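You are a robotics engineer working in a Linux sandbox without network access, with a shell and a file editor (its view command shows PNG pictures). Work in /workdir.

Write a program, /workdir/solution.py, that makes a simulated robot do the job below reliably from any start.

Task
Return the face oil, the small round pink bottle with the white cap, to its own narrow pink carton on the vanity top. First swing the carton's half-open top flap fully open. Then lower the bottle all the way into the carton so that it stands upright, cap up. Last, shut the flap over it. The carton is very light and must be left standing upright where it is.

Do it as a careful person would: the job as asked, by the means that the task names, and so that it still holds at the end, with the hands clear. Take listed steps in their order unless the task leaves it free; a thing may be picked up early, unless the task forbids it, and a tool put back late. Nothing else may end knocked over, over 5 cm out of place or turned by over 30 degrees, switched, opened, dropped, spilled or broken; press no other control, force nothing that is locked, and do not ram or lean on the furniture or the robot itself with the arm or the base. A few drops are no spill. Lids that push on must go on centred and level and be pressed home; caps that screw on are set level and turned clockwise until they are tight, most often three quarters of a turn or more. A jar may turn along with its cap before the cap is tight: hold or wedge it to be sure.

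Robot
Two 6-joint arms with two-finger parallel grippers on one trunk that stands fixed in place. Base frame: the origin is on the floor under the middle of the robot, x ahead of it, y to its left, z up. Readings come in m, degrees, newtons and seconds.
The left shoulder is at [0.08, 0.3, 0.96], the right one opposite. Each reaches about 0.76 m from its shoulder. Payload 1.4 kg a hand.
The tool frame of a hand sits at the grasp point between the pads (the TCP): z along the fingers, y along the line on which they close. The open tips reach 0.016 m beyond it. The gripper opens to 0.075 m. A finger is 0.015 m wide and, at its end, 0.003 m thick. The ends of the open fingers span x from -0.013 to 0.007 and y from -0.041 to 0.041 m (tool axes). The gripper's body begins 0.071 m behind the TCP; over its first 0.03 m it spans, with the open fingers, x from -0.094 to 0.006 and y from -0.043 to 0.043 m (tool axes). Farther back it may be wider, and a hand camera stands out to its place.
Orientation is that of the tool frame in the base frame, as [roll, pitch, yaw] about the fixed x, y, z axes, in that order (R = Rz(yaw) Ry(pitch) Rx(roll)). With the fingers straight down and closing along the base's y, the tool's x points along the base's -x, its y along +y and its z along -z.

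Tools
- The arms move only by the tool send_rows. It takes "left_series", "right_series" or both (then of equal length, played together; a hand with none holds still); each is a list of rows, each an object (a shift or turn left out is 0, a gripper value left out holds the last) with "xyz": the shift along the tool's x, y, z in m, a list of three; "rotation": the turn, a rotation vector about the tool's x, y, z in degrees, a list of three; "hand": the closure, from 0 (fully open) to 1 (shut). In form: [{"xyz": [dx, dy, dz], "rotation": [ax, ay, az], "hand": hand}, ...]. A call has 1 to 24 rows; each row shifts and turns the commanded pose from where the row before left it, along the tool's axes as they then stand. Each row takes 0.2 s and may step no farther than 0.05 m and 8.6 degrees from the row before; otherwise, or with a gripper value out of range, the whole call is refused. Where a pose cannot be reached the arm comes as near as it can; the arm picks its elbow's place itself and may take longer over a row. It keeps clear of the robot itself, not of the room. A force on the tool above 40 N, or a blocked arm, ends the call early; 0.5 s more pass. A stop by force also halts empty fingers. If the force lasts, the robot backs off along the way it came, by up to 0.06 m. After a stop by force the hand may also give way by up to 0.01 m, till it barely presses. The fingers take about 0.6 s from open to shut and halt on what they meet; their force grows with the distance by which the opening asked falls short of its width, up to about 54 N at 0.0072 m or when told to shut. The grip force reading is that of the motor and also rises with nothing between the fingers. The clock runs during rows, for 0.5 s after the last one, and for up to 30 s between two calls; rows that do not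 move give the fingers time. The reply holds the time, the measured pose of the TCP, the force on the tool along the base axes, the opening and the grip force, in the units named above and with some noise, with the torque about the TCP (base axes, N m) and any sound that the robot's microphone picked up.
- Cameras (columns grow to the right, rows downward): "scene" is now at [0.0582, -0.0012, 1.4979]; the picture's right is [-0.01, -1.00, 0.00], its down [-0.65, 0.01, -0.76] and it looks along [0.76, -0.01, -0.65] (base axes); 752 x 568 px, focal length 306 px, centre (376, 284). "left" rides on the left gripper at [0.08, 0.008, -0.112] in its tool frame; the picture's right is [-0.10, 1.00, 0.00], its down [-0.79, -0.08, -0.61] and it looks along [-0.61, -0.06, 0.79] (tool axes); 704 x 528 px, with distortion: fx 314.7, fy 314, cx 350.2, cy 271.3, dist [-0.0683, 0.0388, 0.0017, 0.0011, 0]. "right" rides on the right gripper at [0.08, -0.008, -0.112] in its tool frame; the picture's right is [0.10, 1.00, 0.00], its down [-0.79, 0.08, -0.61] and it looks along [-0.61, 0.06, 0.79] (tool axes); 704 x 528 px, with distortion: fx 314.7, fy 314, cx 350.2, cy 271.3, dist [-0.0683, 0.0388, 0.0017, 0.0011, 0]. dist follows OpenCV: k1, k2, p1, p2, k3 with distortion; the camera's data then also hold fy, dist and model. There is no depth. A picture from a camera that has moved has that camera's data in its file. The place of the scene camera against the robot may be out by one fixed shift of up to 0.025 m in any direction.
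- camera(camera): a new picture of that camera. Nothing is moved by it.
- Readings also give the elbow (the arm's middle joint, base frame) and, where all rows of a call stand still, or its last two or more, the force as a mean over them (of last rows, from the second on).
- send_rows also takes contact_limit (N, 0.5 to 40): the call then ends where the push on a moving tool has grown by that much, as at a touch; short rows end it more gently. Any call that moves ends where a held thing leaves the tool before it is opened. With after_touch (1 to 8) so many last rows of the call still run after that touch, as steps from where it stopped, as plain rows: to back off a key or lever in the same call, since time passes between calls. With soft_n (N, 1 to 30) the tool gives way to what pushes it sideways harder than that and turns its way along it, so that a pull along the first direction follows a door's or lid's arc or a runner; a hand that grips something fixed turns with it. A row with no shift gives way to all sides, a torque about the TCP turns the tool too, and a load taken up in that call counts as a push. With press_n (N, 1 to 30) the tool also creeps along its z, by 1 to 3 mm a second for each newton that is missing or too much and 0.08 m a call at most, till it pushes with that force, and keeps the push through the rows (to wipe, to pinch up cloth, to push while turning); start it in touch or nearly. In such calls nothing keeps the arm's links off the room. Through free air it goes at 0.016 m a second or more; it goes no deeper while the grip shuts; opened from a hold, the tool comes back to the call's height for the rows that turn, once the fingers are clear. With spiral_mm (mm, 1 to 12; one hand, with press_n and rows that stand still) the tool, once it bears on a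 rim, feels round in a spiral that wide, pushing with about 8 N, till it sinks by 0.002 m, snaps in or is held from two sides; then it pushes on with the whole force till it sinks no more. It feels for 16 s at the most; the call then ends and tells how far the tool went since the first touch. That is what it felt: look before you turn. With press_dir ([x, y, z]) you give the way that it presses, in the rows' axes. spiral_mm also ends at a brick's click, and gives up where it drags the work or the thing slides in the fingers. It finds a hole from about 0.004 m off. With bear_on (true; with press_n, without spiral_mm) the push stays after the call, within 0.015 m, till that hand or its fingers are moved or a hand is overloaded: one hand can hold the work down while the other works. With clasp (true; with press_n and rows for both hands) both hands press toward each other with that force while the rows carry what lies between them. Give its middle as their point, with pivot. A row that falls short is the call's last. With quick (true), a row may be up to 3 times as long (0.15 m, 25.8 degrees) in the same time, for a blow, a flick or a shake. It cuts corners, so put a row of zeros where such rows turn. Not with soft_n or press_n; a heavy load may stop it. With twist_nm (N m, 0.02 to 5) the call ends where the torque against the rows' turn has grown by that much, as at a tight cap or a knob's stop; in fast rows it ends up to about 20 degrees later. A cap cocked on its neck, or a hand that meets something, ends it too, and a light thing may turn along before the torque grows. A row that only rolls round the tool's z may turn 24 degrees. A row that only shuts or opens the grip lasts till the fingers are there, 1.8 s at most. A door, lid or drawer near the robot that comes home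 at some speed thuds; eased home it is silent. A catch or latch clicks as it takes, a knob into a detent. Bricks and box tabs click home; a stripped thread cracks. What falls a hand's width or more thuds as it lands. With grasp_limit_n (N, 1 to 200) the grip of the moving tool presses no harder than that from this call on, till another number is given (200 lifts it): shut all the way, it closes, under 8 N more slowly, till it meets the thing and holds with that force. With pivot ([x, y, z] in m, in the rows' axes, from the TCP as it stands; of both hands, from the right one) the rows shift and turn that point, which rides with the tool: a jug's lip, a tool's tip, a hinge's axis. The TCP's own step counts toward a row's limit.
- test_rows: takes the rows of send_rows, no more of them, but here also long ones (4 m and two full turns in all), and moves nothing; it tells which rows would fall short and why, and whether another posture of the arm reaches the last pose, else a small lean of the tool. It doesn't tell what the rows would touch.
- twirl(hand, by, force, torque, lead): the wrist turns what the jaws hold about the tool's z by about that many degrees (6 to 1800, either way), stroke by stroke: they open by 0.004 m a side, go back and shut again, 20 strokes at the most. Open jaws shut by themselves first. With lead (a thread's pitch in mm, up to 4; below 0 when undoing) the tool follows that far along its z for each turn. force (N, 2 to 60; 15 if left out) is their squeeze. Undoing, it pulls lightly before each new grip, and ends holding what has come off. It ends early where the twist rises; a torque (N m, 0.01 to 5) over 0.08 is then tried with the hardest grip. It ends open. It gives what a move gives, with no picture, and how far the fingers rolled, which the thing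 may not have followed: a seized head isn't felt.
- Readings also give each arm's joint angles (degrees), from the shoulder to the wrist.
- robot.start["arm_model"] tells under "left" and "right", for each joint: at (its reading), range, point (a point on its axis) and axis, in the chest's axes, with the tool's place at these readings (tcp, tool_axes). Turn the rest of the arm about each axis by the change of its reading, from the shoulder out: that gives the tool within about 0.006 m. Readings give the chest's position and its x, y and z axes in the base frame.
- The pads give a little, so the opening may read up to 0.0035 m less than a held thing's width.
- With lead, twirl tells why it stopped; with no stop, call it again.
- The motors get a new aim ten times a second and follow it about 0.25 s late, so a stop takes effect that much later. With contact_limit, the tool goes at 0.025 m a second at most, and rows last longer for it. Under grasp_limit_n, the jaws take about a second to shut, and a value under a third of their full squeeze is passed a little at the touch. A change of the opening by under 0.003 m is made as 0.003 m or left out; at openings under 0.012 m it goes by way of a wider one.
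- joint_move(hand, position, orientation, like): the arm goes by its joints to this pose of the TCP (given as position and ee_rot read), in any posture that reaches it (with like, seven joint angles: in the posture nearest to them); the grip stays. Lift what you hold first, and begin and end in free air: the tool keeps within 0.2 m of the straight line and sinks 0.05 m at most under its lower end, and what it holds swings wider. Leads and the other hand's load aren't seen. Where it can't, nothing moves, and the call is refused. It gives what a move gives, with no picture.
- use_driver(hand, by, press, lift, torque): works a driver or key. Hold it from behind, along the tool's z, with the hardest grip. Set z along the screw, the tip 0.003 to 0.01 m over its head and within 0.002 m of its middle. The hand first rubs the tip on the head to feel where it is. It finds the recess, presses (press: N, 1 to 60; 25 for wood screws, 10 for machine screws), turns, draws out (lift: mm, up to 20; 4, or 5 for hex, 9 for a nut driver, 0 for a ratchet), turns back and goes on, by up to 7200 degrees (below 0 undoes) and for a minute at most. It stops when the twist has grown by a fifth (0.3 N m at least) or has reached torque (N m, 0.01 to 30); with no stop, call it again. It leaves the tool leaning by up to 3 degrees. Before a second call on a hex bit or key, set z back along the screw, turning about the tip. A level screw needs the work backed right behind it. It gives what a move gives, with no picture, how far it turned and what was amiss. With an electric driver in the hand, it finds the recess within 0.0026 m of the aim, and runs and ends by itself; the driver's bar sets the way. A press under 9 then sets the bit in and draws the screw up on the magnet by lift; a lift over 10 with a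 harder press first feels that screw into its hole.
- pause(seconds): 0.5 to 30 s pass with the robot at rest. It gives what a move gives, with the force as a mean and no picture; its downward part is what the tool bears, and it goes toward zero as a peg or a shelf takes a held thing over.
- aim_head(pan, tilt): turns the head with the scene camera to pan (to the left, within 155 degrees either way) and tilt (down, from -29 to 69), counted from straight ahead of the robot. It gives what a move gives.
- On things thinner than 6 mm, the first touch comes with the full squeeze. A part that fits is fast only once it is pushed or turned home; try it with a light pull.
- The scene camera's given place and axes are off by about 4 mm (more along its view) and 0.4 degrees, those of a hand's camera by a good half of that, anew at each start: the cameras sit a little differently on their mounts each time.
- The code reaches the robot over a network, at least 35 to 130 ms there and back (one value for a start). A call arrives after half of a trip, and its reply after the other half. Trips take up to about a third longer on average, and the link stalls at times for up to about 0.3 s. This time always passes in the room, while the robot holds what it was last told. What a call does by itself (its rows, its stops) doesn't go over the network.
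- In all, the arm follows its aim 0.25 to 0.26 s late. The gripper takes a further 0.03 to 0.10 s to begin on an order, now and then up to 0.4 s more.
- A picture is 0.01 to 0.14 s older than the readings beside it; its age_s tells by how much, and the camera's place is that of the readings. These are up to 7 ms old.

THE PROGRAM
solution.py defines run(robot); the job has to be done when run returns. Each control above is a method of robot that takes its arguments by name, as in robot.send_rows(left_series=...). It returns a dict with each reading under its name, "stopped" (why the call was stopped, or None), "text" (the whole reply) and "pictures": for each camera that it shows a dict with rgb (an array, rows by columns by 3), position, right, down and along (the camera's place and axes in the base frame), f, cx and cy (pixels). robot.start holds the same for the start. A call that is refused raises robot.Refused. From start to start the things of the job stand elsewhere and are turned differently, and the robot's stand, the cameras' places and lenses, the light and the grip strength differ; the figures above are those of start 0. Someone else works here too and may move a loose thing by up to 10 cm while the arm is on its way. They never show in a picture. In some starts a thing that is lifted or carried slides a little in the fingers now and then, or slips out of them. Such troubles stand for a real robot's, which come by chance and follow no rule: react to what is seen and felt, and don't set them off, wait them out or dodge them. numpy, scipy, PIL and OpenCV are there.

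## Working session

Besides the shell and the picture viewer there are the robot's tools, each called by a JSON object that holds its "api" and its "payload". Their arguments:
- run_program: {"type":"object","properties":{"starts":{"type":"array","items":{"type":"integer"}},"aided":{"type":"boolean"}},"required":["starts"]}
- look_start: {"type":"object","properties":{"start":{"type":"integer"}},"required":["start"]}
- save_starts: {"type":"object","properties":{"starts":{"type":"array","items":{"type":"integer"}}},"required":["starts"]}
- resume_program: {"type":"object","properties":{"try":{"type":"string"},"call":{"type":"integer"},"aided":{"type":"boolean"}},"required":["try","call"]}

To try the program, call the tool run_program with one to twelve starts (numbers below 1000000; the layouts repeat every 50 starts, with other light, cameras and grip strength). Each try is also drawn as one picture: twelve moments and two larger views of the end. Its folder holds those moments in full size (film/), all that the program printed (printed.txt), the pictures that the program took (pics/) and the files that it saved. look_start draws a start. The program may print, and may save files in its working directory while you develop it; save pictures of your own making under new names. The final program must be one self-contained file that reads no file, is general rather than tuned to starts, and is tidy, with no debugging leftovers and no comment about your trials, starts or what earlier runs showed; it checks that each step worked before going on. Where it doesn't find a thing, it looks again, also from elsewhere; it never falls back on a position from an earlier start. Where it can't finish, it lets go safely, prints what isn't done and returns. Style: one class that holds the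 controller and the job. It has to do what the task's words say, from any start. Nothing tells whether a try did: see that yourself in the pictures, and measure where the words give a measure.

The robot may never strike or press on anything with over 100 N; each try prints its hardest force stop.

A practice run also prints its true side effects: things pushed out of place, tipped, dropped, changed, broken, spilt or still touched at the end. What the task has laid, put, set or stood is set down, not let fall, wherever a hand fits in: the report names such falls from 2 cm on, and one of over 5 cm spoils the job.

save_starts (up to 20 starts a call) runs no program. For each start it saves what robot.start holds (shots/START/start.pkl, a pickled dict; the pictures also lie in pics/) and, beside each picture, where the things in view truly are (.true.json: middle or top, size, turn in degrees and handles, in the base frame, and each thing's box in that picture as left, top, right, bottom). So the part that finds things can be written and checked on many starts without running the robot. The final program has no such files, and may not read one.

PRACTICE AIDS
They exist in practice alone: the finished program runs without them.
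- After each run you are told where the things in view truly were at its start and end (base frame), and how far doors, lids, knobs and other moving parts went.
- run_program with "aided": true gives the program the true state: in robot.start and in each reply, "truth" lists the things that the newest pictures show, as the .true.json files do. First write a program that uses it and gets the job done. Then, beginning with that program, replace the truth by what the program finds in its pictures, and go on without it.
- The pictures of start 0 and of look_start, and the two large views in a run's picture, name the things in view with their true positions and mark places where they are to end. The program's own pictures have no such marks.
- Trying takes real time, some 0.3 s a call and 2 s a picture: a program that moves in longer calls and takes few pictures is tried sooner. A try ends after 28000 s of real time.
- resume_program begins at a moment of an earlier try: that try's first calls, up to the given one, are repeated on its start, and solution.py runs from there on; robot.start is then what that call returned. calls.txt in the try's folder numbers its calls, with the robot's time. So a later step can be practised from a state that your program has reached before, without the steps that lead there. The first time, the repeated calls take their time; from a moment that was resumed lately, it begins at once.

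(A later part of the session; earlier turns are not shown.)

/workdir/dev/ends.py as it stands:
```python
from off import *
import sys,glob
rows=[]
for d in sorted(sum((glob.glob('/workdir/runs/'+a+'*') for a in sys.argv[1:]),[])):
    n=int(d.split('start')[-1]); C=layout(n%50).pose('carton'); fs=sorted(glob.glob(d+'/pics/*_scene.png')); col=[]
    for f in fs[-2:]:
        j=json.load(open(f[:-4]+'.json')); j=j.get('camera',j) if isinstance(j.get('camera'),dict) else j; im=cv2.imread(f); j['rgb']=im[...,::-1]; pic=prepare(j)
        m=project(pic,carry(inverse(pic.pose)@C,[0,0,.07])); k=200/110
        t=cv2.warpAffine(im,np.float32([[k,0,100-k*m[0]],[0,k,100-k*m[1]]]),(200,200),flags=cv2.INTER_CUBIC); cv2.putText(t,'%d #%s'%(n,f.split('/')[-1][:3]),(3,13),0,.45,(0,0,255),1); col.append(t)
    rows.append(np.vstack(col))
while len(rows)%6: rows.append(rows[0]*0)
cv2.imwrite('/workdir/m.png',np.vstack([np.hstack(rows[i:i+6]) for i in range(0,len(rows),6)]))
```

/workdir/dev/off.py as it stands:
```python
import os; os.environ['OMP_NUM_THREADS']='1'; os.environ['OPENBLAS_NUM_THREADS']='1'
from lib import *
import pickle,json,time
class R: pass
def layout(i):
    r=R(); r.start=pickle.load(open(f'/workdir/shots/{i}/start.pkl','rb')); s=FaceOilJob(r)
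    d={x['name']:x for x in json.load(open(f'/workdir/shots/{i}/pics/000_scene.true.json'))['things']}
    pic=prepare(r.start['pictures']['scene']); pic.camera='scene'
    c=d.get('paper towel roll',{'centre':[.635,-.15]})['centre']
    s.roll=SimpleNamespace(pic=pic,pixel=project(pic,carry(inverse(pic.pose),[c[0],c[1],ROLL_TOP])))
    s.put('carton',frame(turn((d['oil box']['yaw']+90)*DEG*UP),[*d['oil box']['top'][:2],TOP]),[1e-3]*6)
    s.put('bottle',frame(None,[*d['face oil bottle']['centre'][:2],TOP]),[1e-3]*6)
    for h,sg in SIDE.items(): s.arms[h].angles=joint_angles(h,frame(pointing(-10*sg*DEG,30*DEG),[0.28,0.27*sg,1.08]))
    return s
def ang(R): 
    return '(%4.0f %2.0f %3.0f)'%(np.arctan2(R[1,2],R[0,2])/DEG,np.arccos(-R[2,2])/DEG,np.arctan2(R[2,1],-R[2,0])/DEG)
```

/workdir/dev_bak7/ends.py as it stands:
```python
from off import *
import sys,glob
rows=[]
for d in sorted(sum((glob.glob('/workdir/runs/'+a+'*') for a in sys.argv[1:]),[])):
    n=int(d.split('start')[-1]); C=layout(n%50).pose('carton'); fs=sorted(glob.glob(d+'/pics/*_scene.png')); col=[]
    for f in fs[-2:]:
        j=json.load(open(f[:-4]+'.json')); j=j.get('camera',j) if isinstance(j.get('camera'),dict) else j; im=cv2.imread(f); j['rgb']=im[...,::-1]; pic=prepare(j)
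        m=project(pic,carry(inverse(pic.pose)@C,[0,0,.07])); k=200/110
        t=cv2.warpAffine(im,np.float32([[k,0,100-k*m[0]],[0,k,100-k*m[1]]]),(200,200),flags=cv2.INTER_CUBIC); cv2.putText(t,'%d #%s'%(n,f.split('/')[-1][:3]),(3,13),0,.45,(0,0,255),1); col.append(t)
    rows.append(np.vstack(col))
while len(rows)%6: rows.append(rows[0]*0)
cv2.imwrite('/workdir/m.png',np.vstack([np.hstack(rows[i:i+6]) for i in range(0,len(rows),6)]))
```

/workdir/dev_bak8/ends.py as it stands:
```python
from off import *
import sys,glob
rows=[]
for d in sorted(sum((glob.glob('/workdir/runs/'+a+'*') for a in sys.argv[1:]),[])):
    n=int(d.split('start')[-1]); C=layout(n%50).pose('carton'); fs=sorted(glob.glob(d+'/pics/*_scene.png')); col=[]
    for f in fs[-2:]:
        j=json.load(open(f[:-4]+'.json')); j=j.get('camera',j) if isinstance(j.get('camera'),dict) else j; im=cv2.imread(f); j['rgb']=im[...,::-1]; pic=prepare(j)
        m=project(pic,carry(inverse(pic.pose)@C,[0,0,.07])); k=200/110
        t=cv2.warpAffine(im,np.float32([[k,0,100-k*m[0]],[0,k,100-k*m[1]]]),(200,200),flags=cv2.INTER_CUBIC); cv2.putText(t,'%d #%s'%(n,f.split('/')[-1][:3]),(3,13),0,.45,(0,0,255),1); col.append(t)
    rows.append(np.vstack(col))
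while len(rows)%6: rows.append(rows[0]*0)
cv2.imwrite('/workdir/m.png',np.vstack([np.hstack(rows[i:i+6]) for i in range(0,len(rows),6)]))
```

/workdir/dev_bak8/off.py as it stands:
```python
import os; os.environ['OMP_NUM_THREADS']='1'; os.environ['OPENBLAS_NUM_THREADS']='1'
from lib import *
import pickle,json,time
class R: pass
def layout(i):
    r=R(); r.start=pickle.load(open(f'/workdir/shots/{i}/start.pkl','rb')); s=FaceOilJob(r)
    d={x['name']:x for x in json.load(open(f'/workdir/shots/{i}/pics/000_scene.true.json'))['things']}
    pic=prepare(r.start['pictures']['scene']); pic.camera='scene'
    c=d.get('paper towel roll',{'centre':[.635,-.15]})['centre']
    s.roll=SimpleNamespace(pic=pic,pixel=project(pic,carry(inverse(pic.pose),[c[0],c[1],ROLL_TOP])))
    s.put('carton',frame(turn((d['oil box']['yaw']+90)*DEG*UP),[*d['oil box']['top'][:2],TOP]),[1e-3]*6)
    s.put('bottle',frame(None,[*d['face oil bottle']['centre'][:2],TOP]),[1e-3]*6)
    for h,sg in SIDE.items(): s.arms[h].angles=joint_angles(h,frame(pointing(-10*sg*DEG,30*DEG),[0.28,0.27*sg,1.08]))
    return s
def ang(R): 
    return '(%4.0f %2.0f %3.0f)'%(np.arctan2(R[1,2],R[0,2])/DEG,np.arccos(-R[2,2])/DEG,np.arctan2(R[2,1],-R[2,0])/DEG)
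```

View /workdir/m.png

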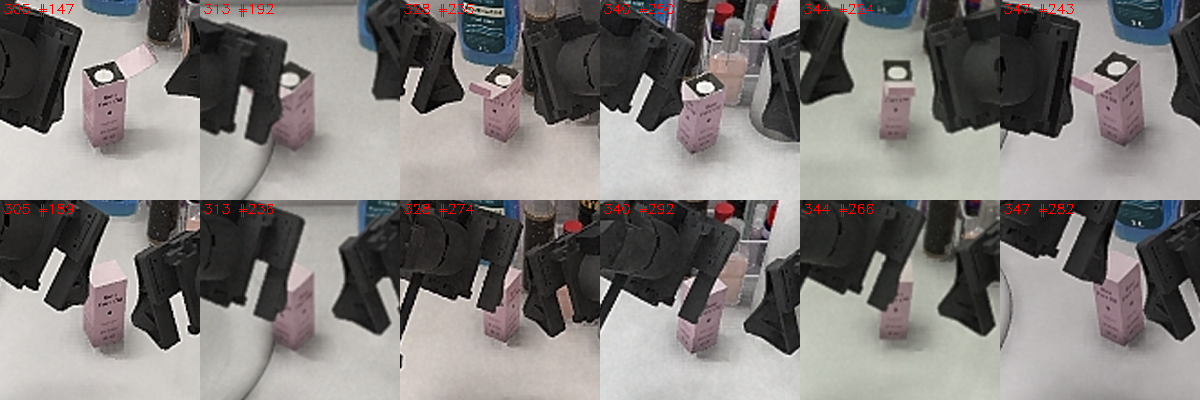

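{"api": "run_program", "payload": {"starts": [69,97,161], "aided": true}}

```text
start 69: the program ran to its end; ended at 573 s after 269 calls; force stops 0; side effects: none; picture: runs/043_start69/film.png
truly, at the start (base frame, m): face oil box flap middle [0.532, 0.057, 1.009], turned to 45.0 degrees (shut 0.0, open 160.0); face oil bottle middle [0.464, 0.136, 0.922], turned -83.0 degrees; oil box top [0.535, 0.055, 0.882], turned 50.0 degrees; mirror cord middle [0.441, -0.417, 0.887]; mirror light knob middle [0.509, -0.315, 0.918], turned to 0.0 degrees (shut 0.0, open 90.0); makeup mirror middle [0.538, -0.358, 1.03], turned -146.0 degrees; face oil cap middle [0.464, 0.136, 0.971], turned -84.0 degrees; tissue box middle [0.466, -0.53, 0.936], turned -90.0 degrees; right vanity drawer middle [0.572, -0.333, 0.752], slid to 0.0 (shut 0.0, open 0.36); mirror plug middle [0.592, -0.451, 0.888], turned -108.0 degrees; face oil box middle [0.535, 0.055, 0.936], turned 50.0 degrees; cat toy pack middle [0.556, -0.538, 0.964], turned -98.0 degrees; catnip tube middle [0.6, -0.503, 0.938], turned -120.0 degrees; rose mist bottle middle [0.664, -0.342, 0.933], turned -125.0 degrees; paper towel roll middle [0.635, -0.2, 1.021], turned 110.0 degrees; makeup mirror head middle [0.538, -0.358, 1.173], turned to 37.0 degrees (shut -20.0, open 200.0)
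truly, at the end (base frame, m): face oil box flap middle [0.538, 0.052, 0.991], turned to -0.0 degrees (shut 0.0, open 160.0); oil box top [0.535, 0.054, 0.882], turned 50.0 degrees; mirror light knob middle [0.509, -0.315, 0.918], turned to 0.0 degrees (shut 0.0, open 90.0); makeup mirror head middle [0.538, -0.358, 1.173], turned to 37.0 degrees (shut -20.0, open 200.0); mirror cord middle [0.441, -0.417, 0.887]; makeup mirror middle [0.538, -0.358, 1.03], turned -146.0 degrees; tissue box middle [0.466, -0.53, 0.936], turned -90.0 degrees; paper towel roll middle [0.635, -0.2, 1.021], turned 110.0 degrees; face oil box middle [0.535, 0.054, 0.936], turned 50.0 degrees; rose mist cap middle [0.664, -0.342, 0.992], turned -125.0 degrees; catnip cap middle [0.6, -0.503, 0.994], turned -120.0 degrees; mirror plug middle [0.592, -0.451, 0.888], turned -108.0 degrees; rose mist bottle middle [0.664, -0.342, 0.933], turned -125.0 degrees; cat toy pack middle [0.556, -0.538, 0.964], turned -98.0 degrees; catnip tube middle [0.6, -0.503, 0.938], turned -120.0 degrees; eye wash box flap middle [0.703, -0.308, 0.991], turned to -0.0 degrees (shut 0.0, open 160.0)
truly, parts that move: face oil box flap turns from 0 (shut) to 160 (open) degrees: 45 at the start, -0 to 160 on the way, -0 at the end; mirror light knob turns from 0 (shut) to 90 (open) degrees: 0 at the start, 0 to 0 on the way, 0 at the end; right vanity drawer slides from 0 (shut) to 360 (open) mm: 0 at the start, 0 to 0 on the way, 0 at the end; makeup mirror head turns from -20 (shut) to 200 (open) degrees: 37 at the start, 37 to 37 on the way, 37 at the end; pink lotion spray button slides from 0 (shut) to 5 (open) mm: -0 at the start, -0 to -0 on the way, -0 at the end; black body mist spray button slides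 from 0 (shut) to 5 (open) mm: -0 at the start, -0 to -0 on the way, -0 at the end; cold tap lever turns from 0 (shut) to 75 (open) degrees: 0 at the start, 0 to 0 on the way, 0 at the end; eye wash box flap turns from 0 (shut) to 160 (open) degrees: -0 at the start, -0 to -0 on the way, -0 at the end
While opening the flap: the left arm was stopped: stopped in row 1 (left hand): the held thing left the tool; the commanded pose is now the measured one.
Done.

start 97: the program ran to its end; ended at 685 s after 326 calls; force stops 0; side effects: none; picture: runs/043_start97/film.png
truly, at the start (base frame, m): face oil box flap middle [0.577, 0.096, 1.009], turned to 45.0 degrees (shut 0.0, open 160.0); face oil bottle middle [0.5, 0.064, 0.922], turned 5.0 degrees; oil box top [0.58, 0.094, 0.882], turned 57.0 degrees; mirror cord middle [0.391, -0.367, 0.887]; makeup mirror middle [0.488, -0.308, 1.03], turned -146.0 degrees; right vanity drawer middle [0.522, -0.283, 0.752], slid to 0.0 (shut 0.0, open 0.36); tissue box middle [0.416, -0.48, 0.936], turned -90.0 degrees; mirror plug middle [0.542, -0.401, 0.888], turned -108.0 degrees; face oil cap middle [0.5, 0.064, 0.971], turned 5.0 degrees; rose mist bottle middle [0.614, -0.292, 0.933], turned -125.0 degrees; cat toy pack middle [0.506, -0.488, 0.964], turned -98.0 degrees; catnip tube middle [0.55, -0.453, 0.938], turned -120.0 degrees; paper towel roll middle [0.585, -0.15, 1.021], turned 110.0 degrees; face oil box middle [0.58, 0.094, 0.936], turned 57.0 degrees; makeup mirror head middle [0.488, -0.308, 1.173], turned to 37.0 degrees (shut -20.0, open 200.0); eye wash box middle [0.656, -0.258, 0.936], turned -95.0 degrees
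truly, at the end (base frame, m): face oil box flap middle [0.584, 0.092, 0.991], turned to -0.0 degrees (shut 0.0, open 160.0); oil box top [0.581, 0.094, 0.882], turned 58.0 degrees; makeup mirror head middle [0.488, -0.308, 1.173], turned to 37.0 degrees (shut -20.0, open 200.0); mirror cord middle [0.391, -0.367, 0.887]; mirror light knob middle [0.459, -0.265, 0.918], turned to 0.0 degrees (shut 0.0, open 90.0); makeup mirror middle [0.488, -0.308, 1.03], turned -146.0 degrees; tissue box middle [0.416, -0.48, 0.936], turned -90.0 degrees; paper towel roll middle [0.585, -0.15, 1.021], turned 110.0 degrees; catnip cap middle [0.55, -0.453, 0.994], turned -120.0 degrees; rose mist cap middle [0.614, -0.292, 0.992], turned -125.0 degrees; mirror plug middle [0.542, -0.401, 0.888], turned -108.0 degrees; cat toy pack middle [0.506, -0.488, 0.964], turned -98.0 degrees; catnip tube middle [0.55, -0.453, 0.938], turned -120.0 degrees; rose mist bottle middle [0.614, -0.292, 0.933], turned -125.0 degrees; micellar water cap middle [0.6, -0.455, 1.0], turned -120.0 degrees; face oil box middle [0.581, 0.094, 0.936], turned 58.0 degrees
truly, parts that move: face oil box flap turns from 0 (shut) to 160 (open) degrees: 45 at the start, -0 to 160 on the way, -0 at the end; right vanity drawer slides from 0 (shut) to 360 (open) mm: 0 at the start, 0 to 0 on the way, 0 at the end; makeup mirror head turns from -20 (shut) to 200 (open) degrees: 37 at the start, 37 to 37 on the way, 37 at the end; night light switch slides from 0 (shut) to 10 (open) mm: 0 at the start, 0 to 0 on the way, 0 at the end; mirror light knob turns from 0 (shut) to 90 (open) degrees: 0 at the start, 0 to 0 on the way, 0 at the end; black body mist spray button slides from 0 (shut) to 5 (open) mm: -0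 at the start, -0 to -0 on the way, -0 at the end; pink lotion spray button slides from 0 (shut) to 5 (open) mm: -0 at the start, -0 to -0 on the way, -0 at the end; hair mist spray button slides from 0 (shut) to 5 (open) mm: -0 at the start, -0 to -0 on the way, -0 at the end
While opening the flap: the carton isn't where it was.
While opening the flap: the carton isn't where it was.
Done.

start 161: the program ran to its end; ended at 305 s after 170 calls; force stops 0; side effects: none; picture: runs/043_start161/film.png
truly, at the start (base frame, m): face oil box flap middle [0.612, 0.059, 1.009], turned to 45.0 degrees (shut 0.0, open 160.0); face oil bottle middle [0.448, 0.213, 0.922], turned -133.0 degrees; oil box top [0.609, 0.057, 0.882], turned -55.0 degrees; mirror cord middle [0.441, -0.367, 0.887]; face oil cap middle [0.448, 0.213, 0.971], turned -134.0 degrees; mirror light knob middle [0.509, -0.265, 0.918], turned to 0.0 degrees (shut 0.0, open 90.0); makeup mirror middle [0.538, -0.308, 1.03], turned -146.0 degrees; tissue box middle [0.466, -0.48, 0.936], turned -90.0 degrees; right vanity drawer middle [0.572, -0.283, 0.752], slid to 0.0 (shut 0.0, open 0.36); mirror plug middle [0.592, -0.401, 0.888], turned -108.0 degrees; cat toy pack middle [0.556, -0.488, 0.964], turned -98.0 degrees; catnip tube middle [0.6, -0.453, 0.938], turned -120.0 degrees; rose mist bottle middle [0.664, -0.292, 0.933], turned -125.0 degrees; makeup mirror head middle [0.538, -0.308, 1.173], turned to 37.0 degrees (shut -20.0, open 200.0); rose mist cap middle [0.664, -0.292, 0.992], turned -125.0 degrees; micellar water bottle middle [0.65, -0.455, 0.94], turned -120.0 degrees
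truly, at the end (base frame, m): face oil box flap middle [0.607, 0.052, 0.991], turned to -0.0 degrees (shut 0.0, open 160.0); oil box top [0.609, 0.054, 0.882], turned -54.0 degrees; mirror cord middle [0.441, -0.367, 0.887]; makeup mirror head middle [0.538, -0.308, 1.173], turned to 37.0 degrees (shut -20.0, open 200.0); mirror light knob middle [0.509, -0.265, 0.918], turned to 0.0 degrees (shut 0.0, open 90.0); makeup mirror middle [0.538, -0.308, 1.03], turned -146.0 degrees; night light middle [0.379, -0.532, 1.218], turned 180.0 degrees; tissue box middle [0.466, -0.48, 0.936], turned -90.0 degrees; catnip cap middle [0.6, -0.453, 0.994], turned -120.0 degrees; paper towel roll middle [0.635, -0.15, 1.021], turned 110.0 degrees; cat toy pack middle [0.556, -0.488, 0.964], turned -98.0 degrees; mirror plug middle [0.592, -0.401, 0.888], turned -108.0 degrees; rose mist cap middle [0.664, -0.292, 0.992], turned -125.0 degrees; catnip tube middle [0.6, -0.453, 0.938], turned -120.0 degrees; rose mist bottle middle [0.664, -0.292, 0.933], turned -125.0 degrees; micellar water cap middle [0.65, -0.455, 1.0], turned -120.0 degrees
truly, parts that move: face oil box flap turns from 0 (shut) to 160 (open) degrees: 45 at the start, -0 to 160 on the way, -0 at the end; mirror light knob turns from 0 (shut) to 90 (open) degrees: 0 at the start, 0 to 0 on the way, 0 at the end; right vanity drawer slides from 0 (shut) to 360 (open) mm: 0 at the start, 0 to 0 on the way, 0 at the end; makeup mirror head turns from -20 (shut) to 200 (open) degrees: 37 at the start, 37 to 37 on the way, 37 at the end; pink lotion spray button slides from 0 (shut) to 5 (open) mm: -0 at the start, -0 to -0 on the way, -0 at the end; black body mist spray button slides from 0 (shut) to 5 (open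) mm: -0 at the start, -0 to -0 on the way, -0 at the end; hair mist spray button slides from 0 (shut) to 5 (open) mm: -0 at the start, -0 to -0 on the way, -0 at the end; night light switch slides from 0 (shut) to 10 (open) mm: 0 at the start, 0 to 0 on the way, 0 at the end
Done.
```

```bash
cd /workdir/dev; python3 ends.py 043; md5sum ../solution.py; awk 'length>120' ../solution.py | wc -l; grep -n -E "open\(|pickle|truth|import |print\(|^class " ../solution.py; grep -n -i -E "#.*(start [0-9]|trial|run [0-9]|layout|debug|todo)" ../solution.py; python3 -m pyflakes ../solution.py 2>&1 | head
```

```text
eb20c98ea9213f79462dbe83ae3150e8  ../solution.py
0
2:from copy import copy
3:from functools import lru_cache
4:from itertools import product
5:from types import SimpleNamespace
7:import cv2
8:import numpy as np
9:from scipy.sparse.csgraph import dijkstra
10:from scipy.spatial import ConvexHull
11:from scipy.spatial.transform import Rotation
671:class FaceOilJob:
1724:                print(f"While {words}: {trouble}.")
1735:        print("Not done: " + ", ".join(words for words, _ in steps) + "." if steps else "Done.")
python3.13: No module named pyflakes
```

View /workdir/m.png

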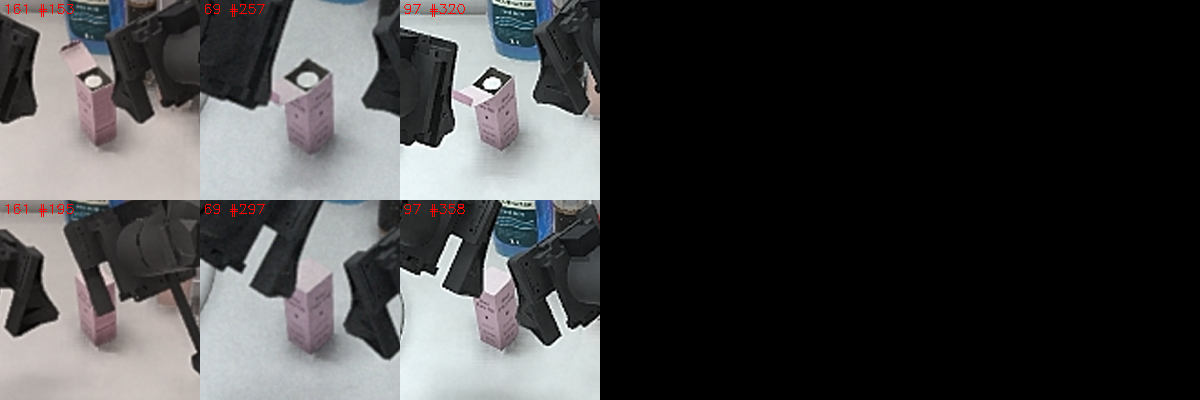

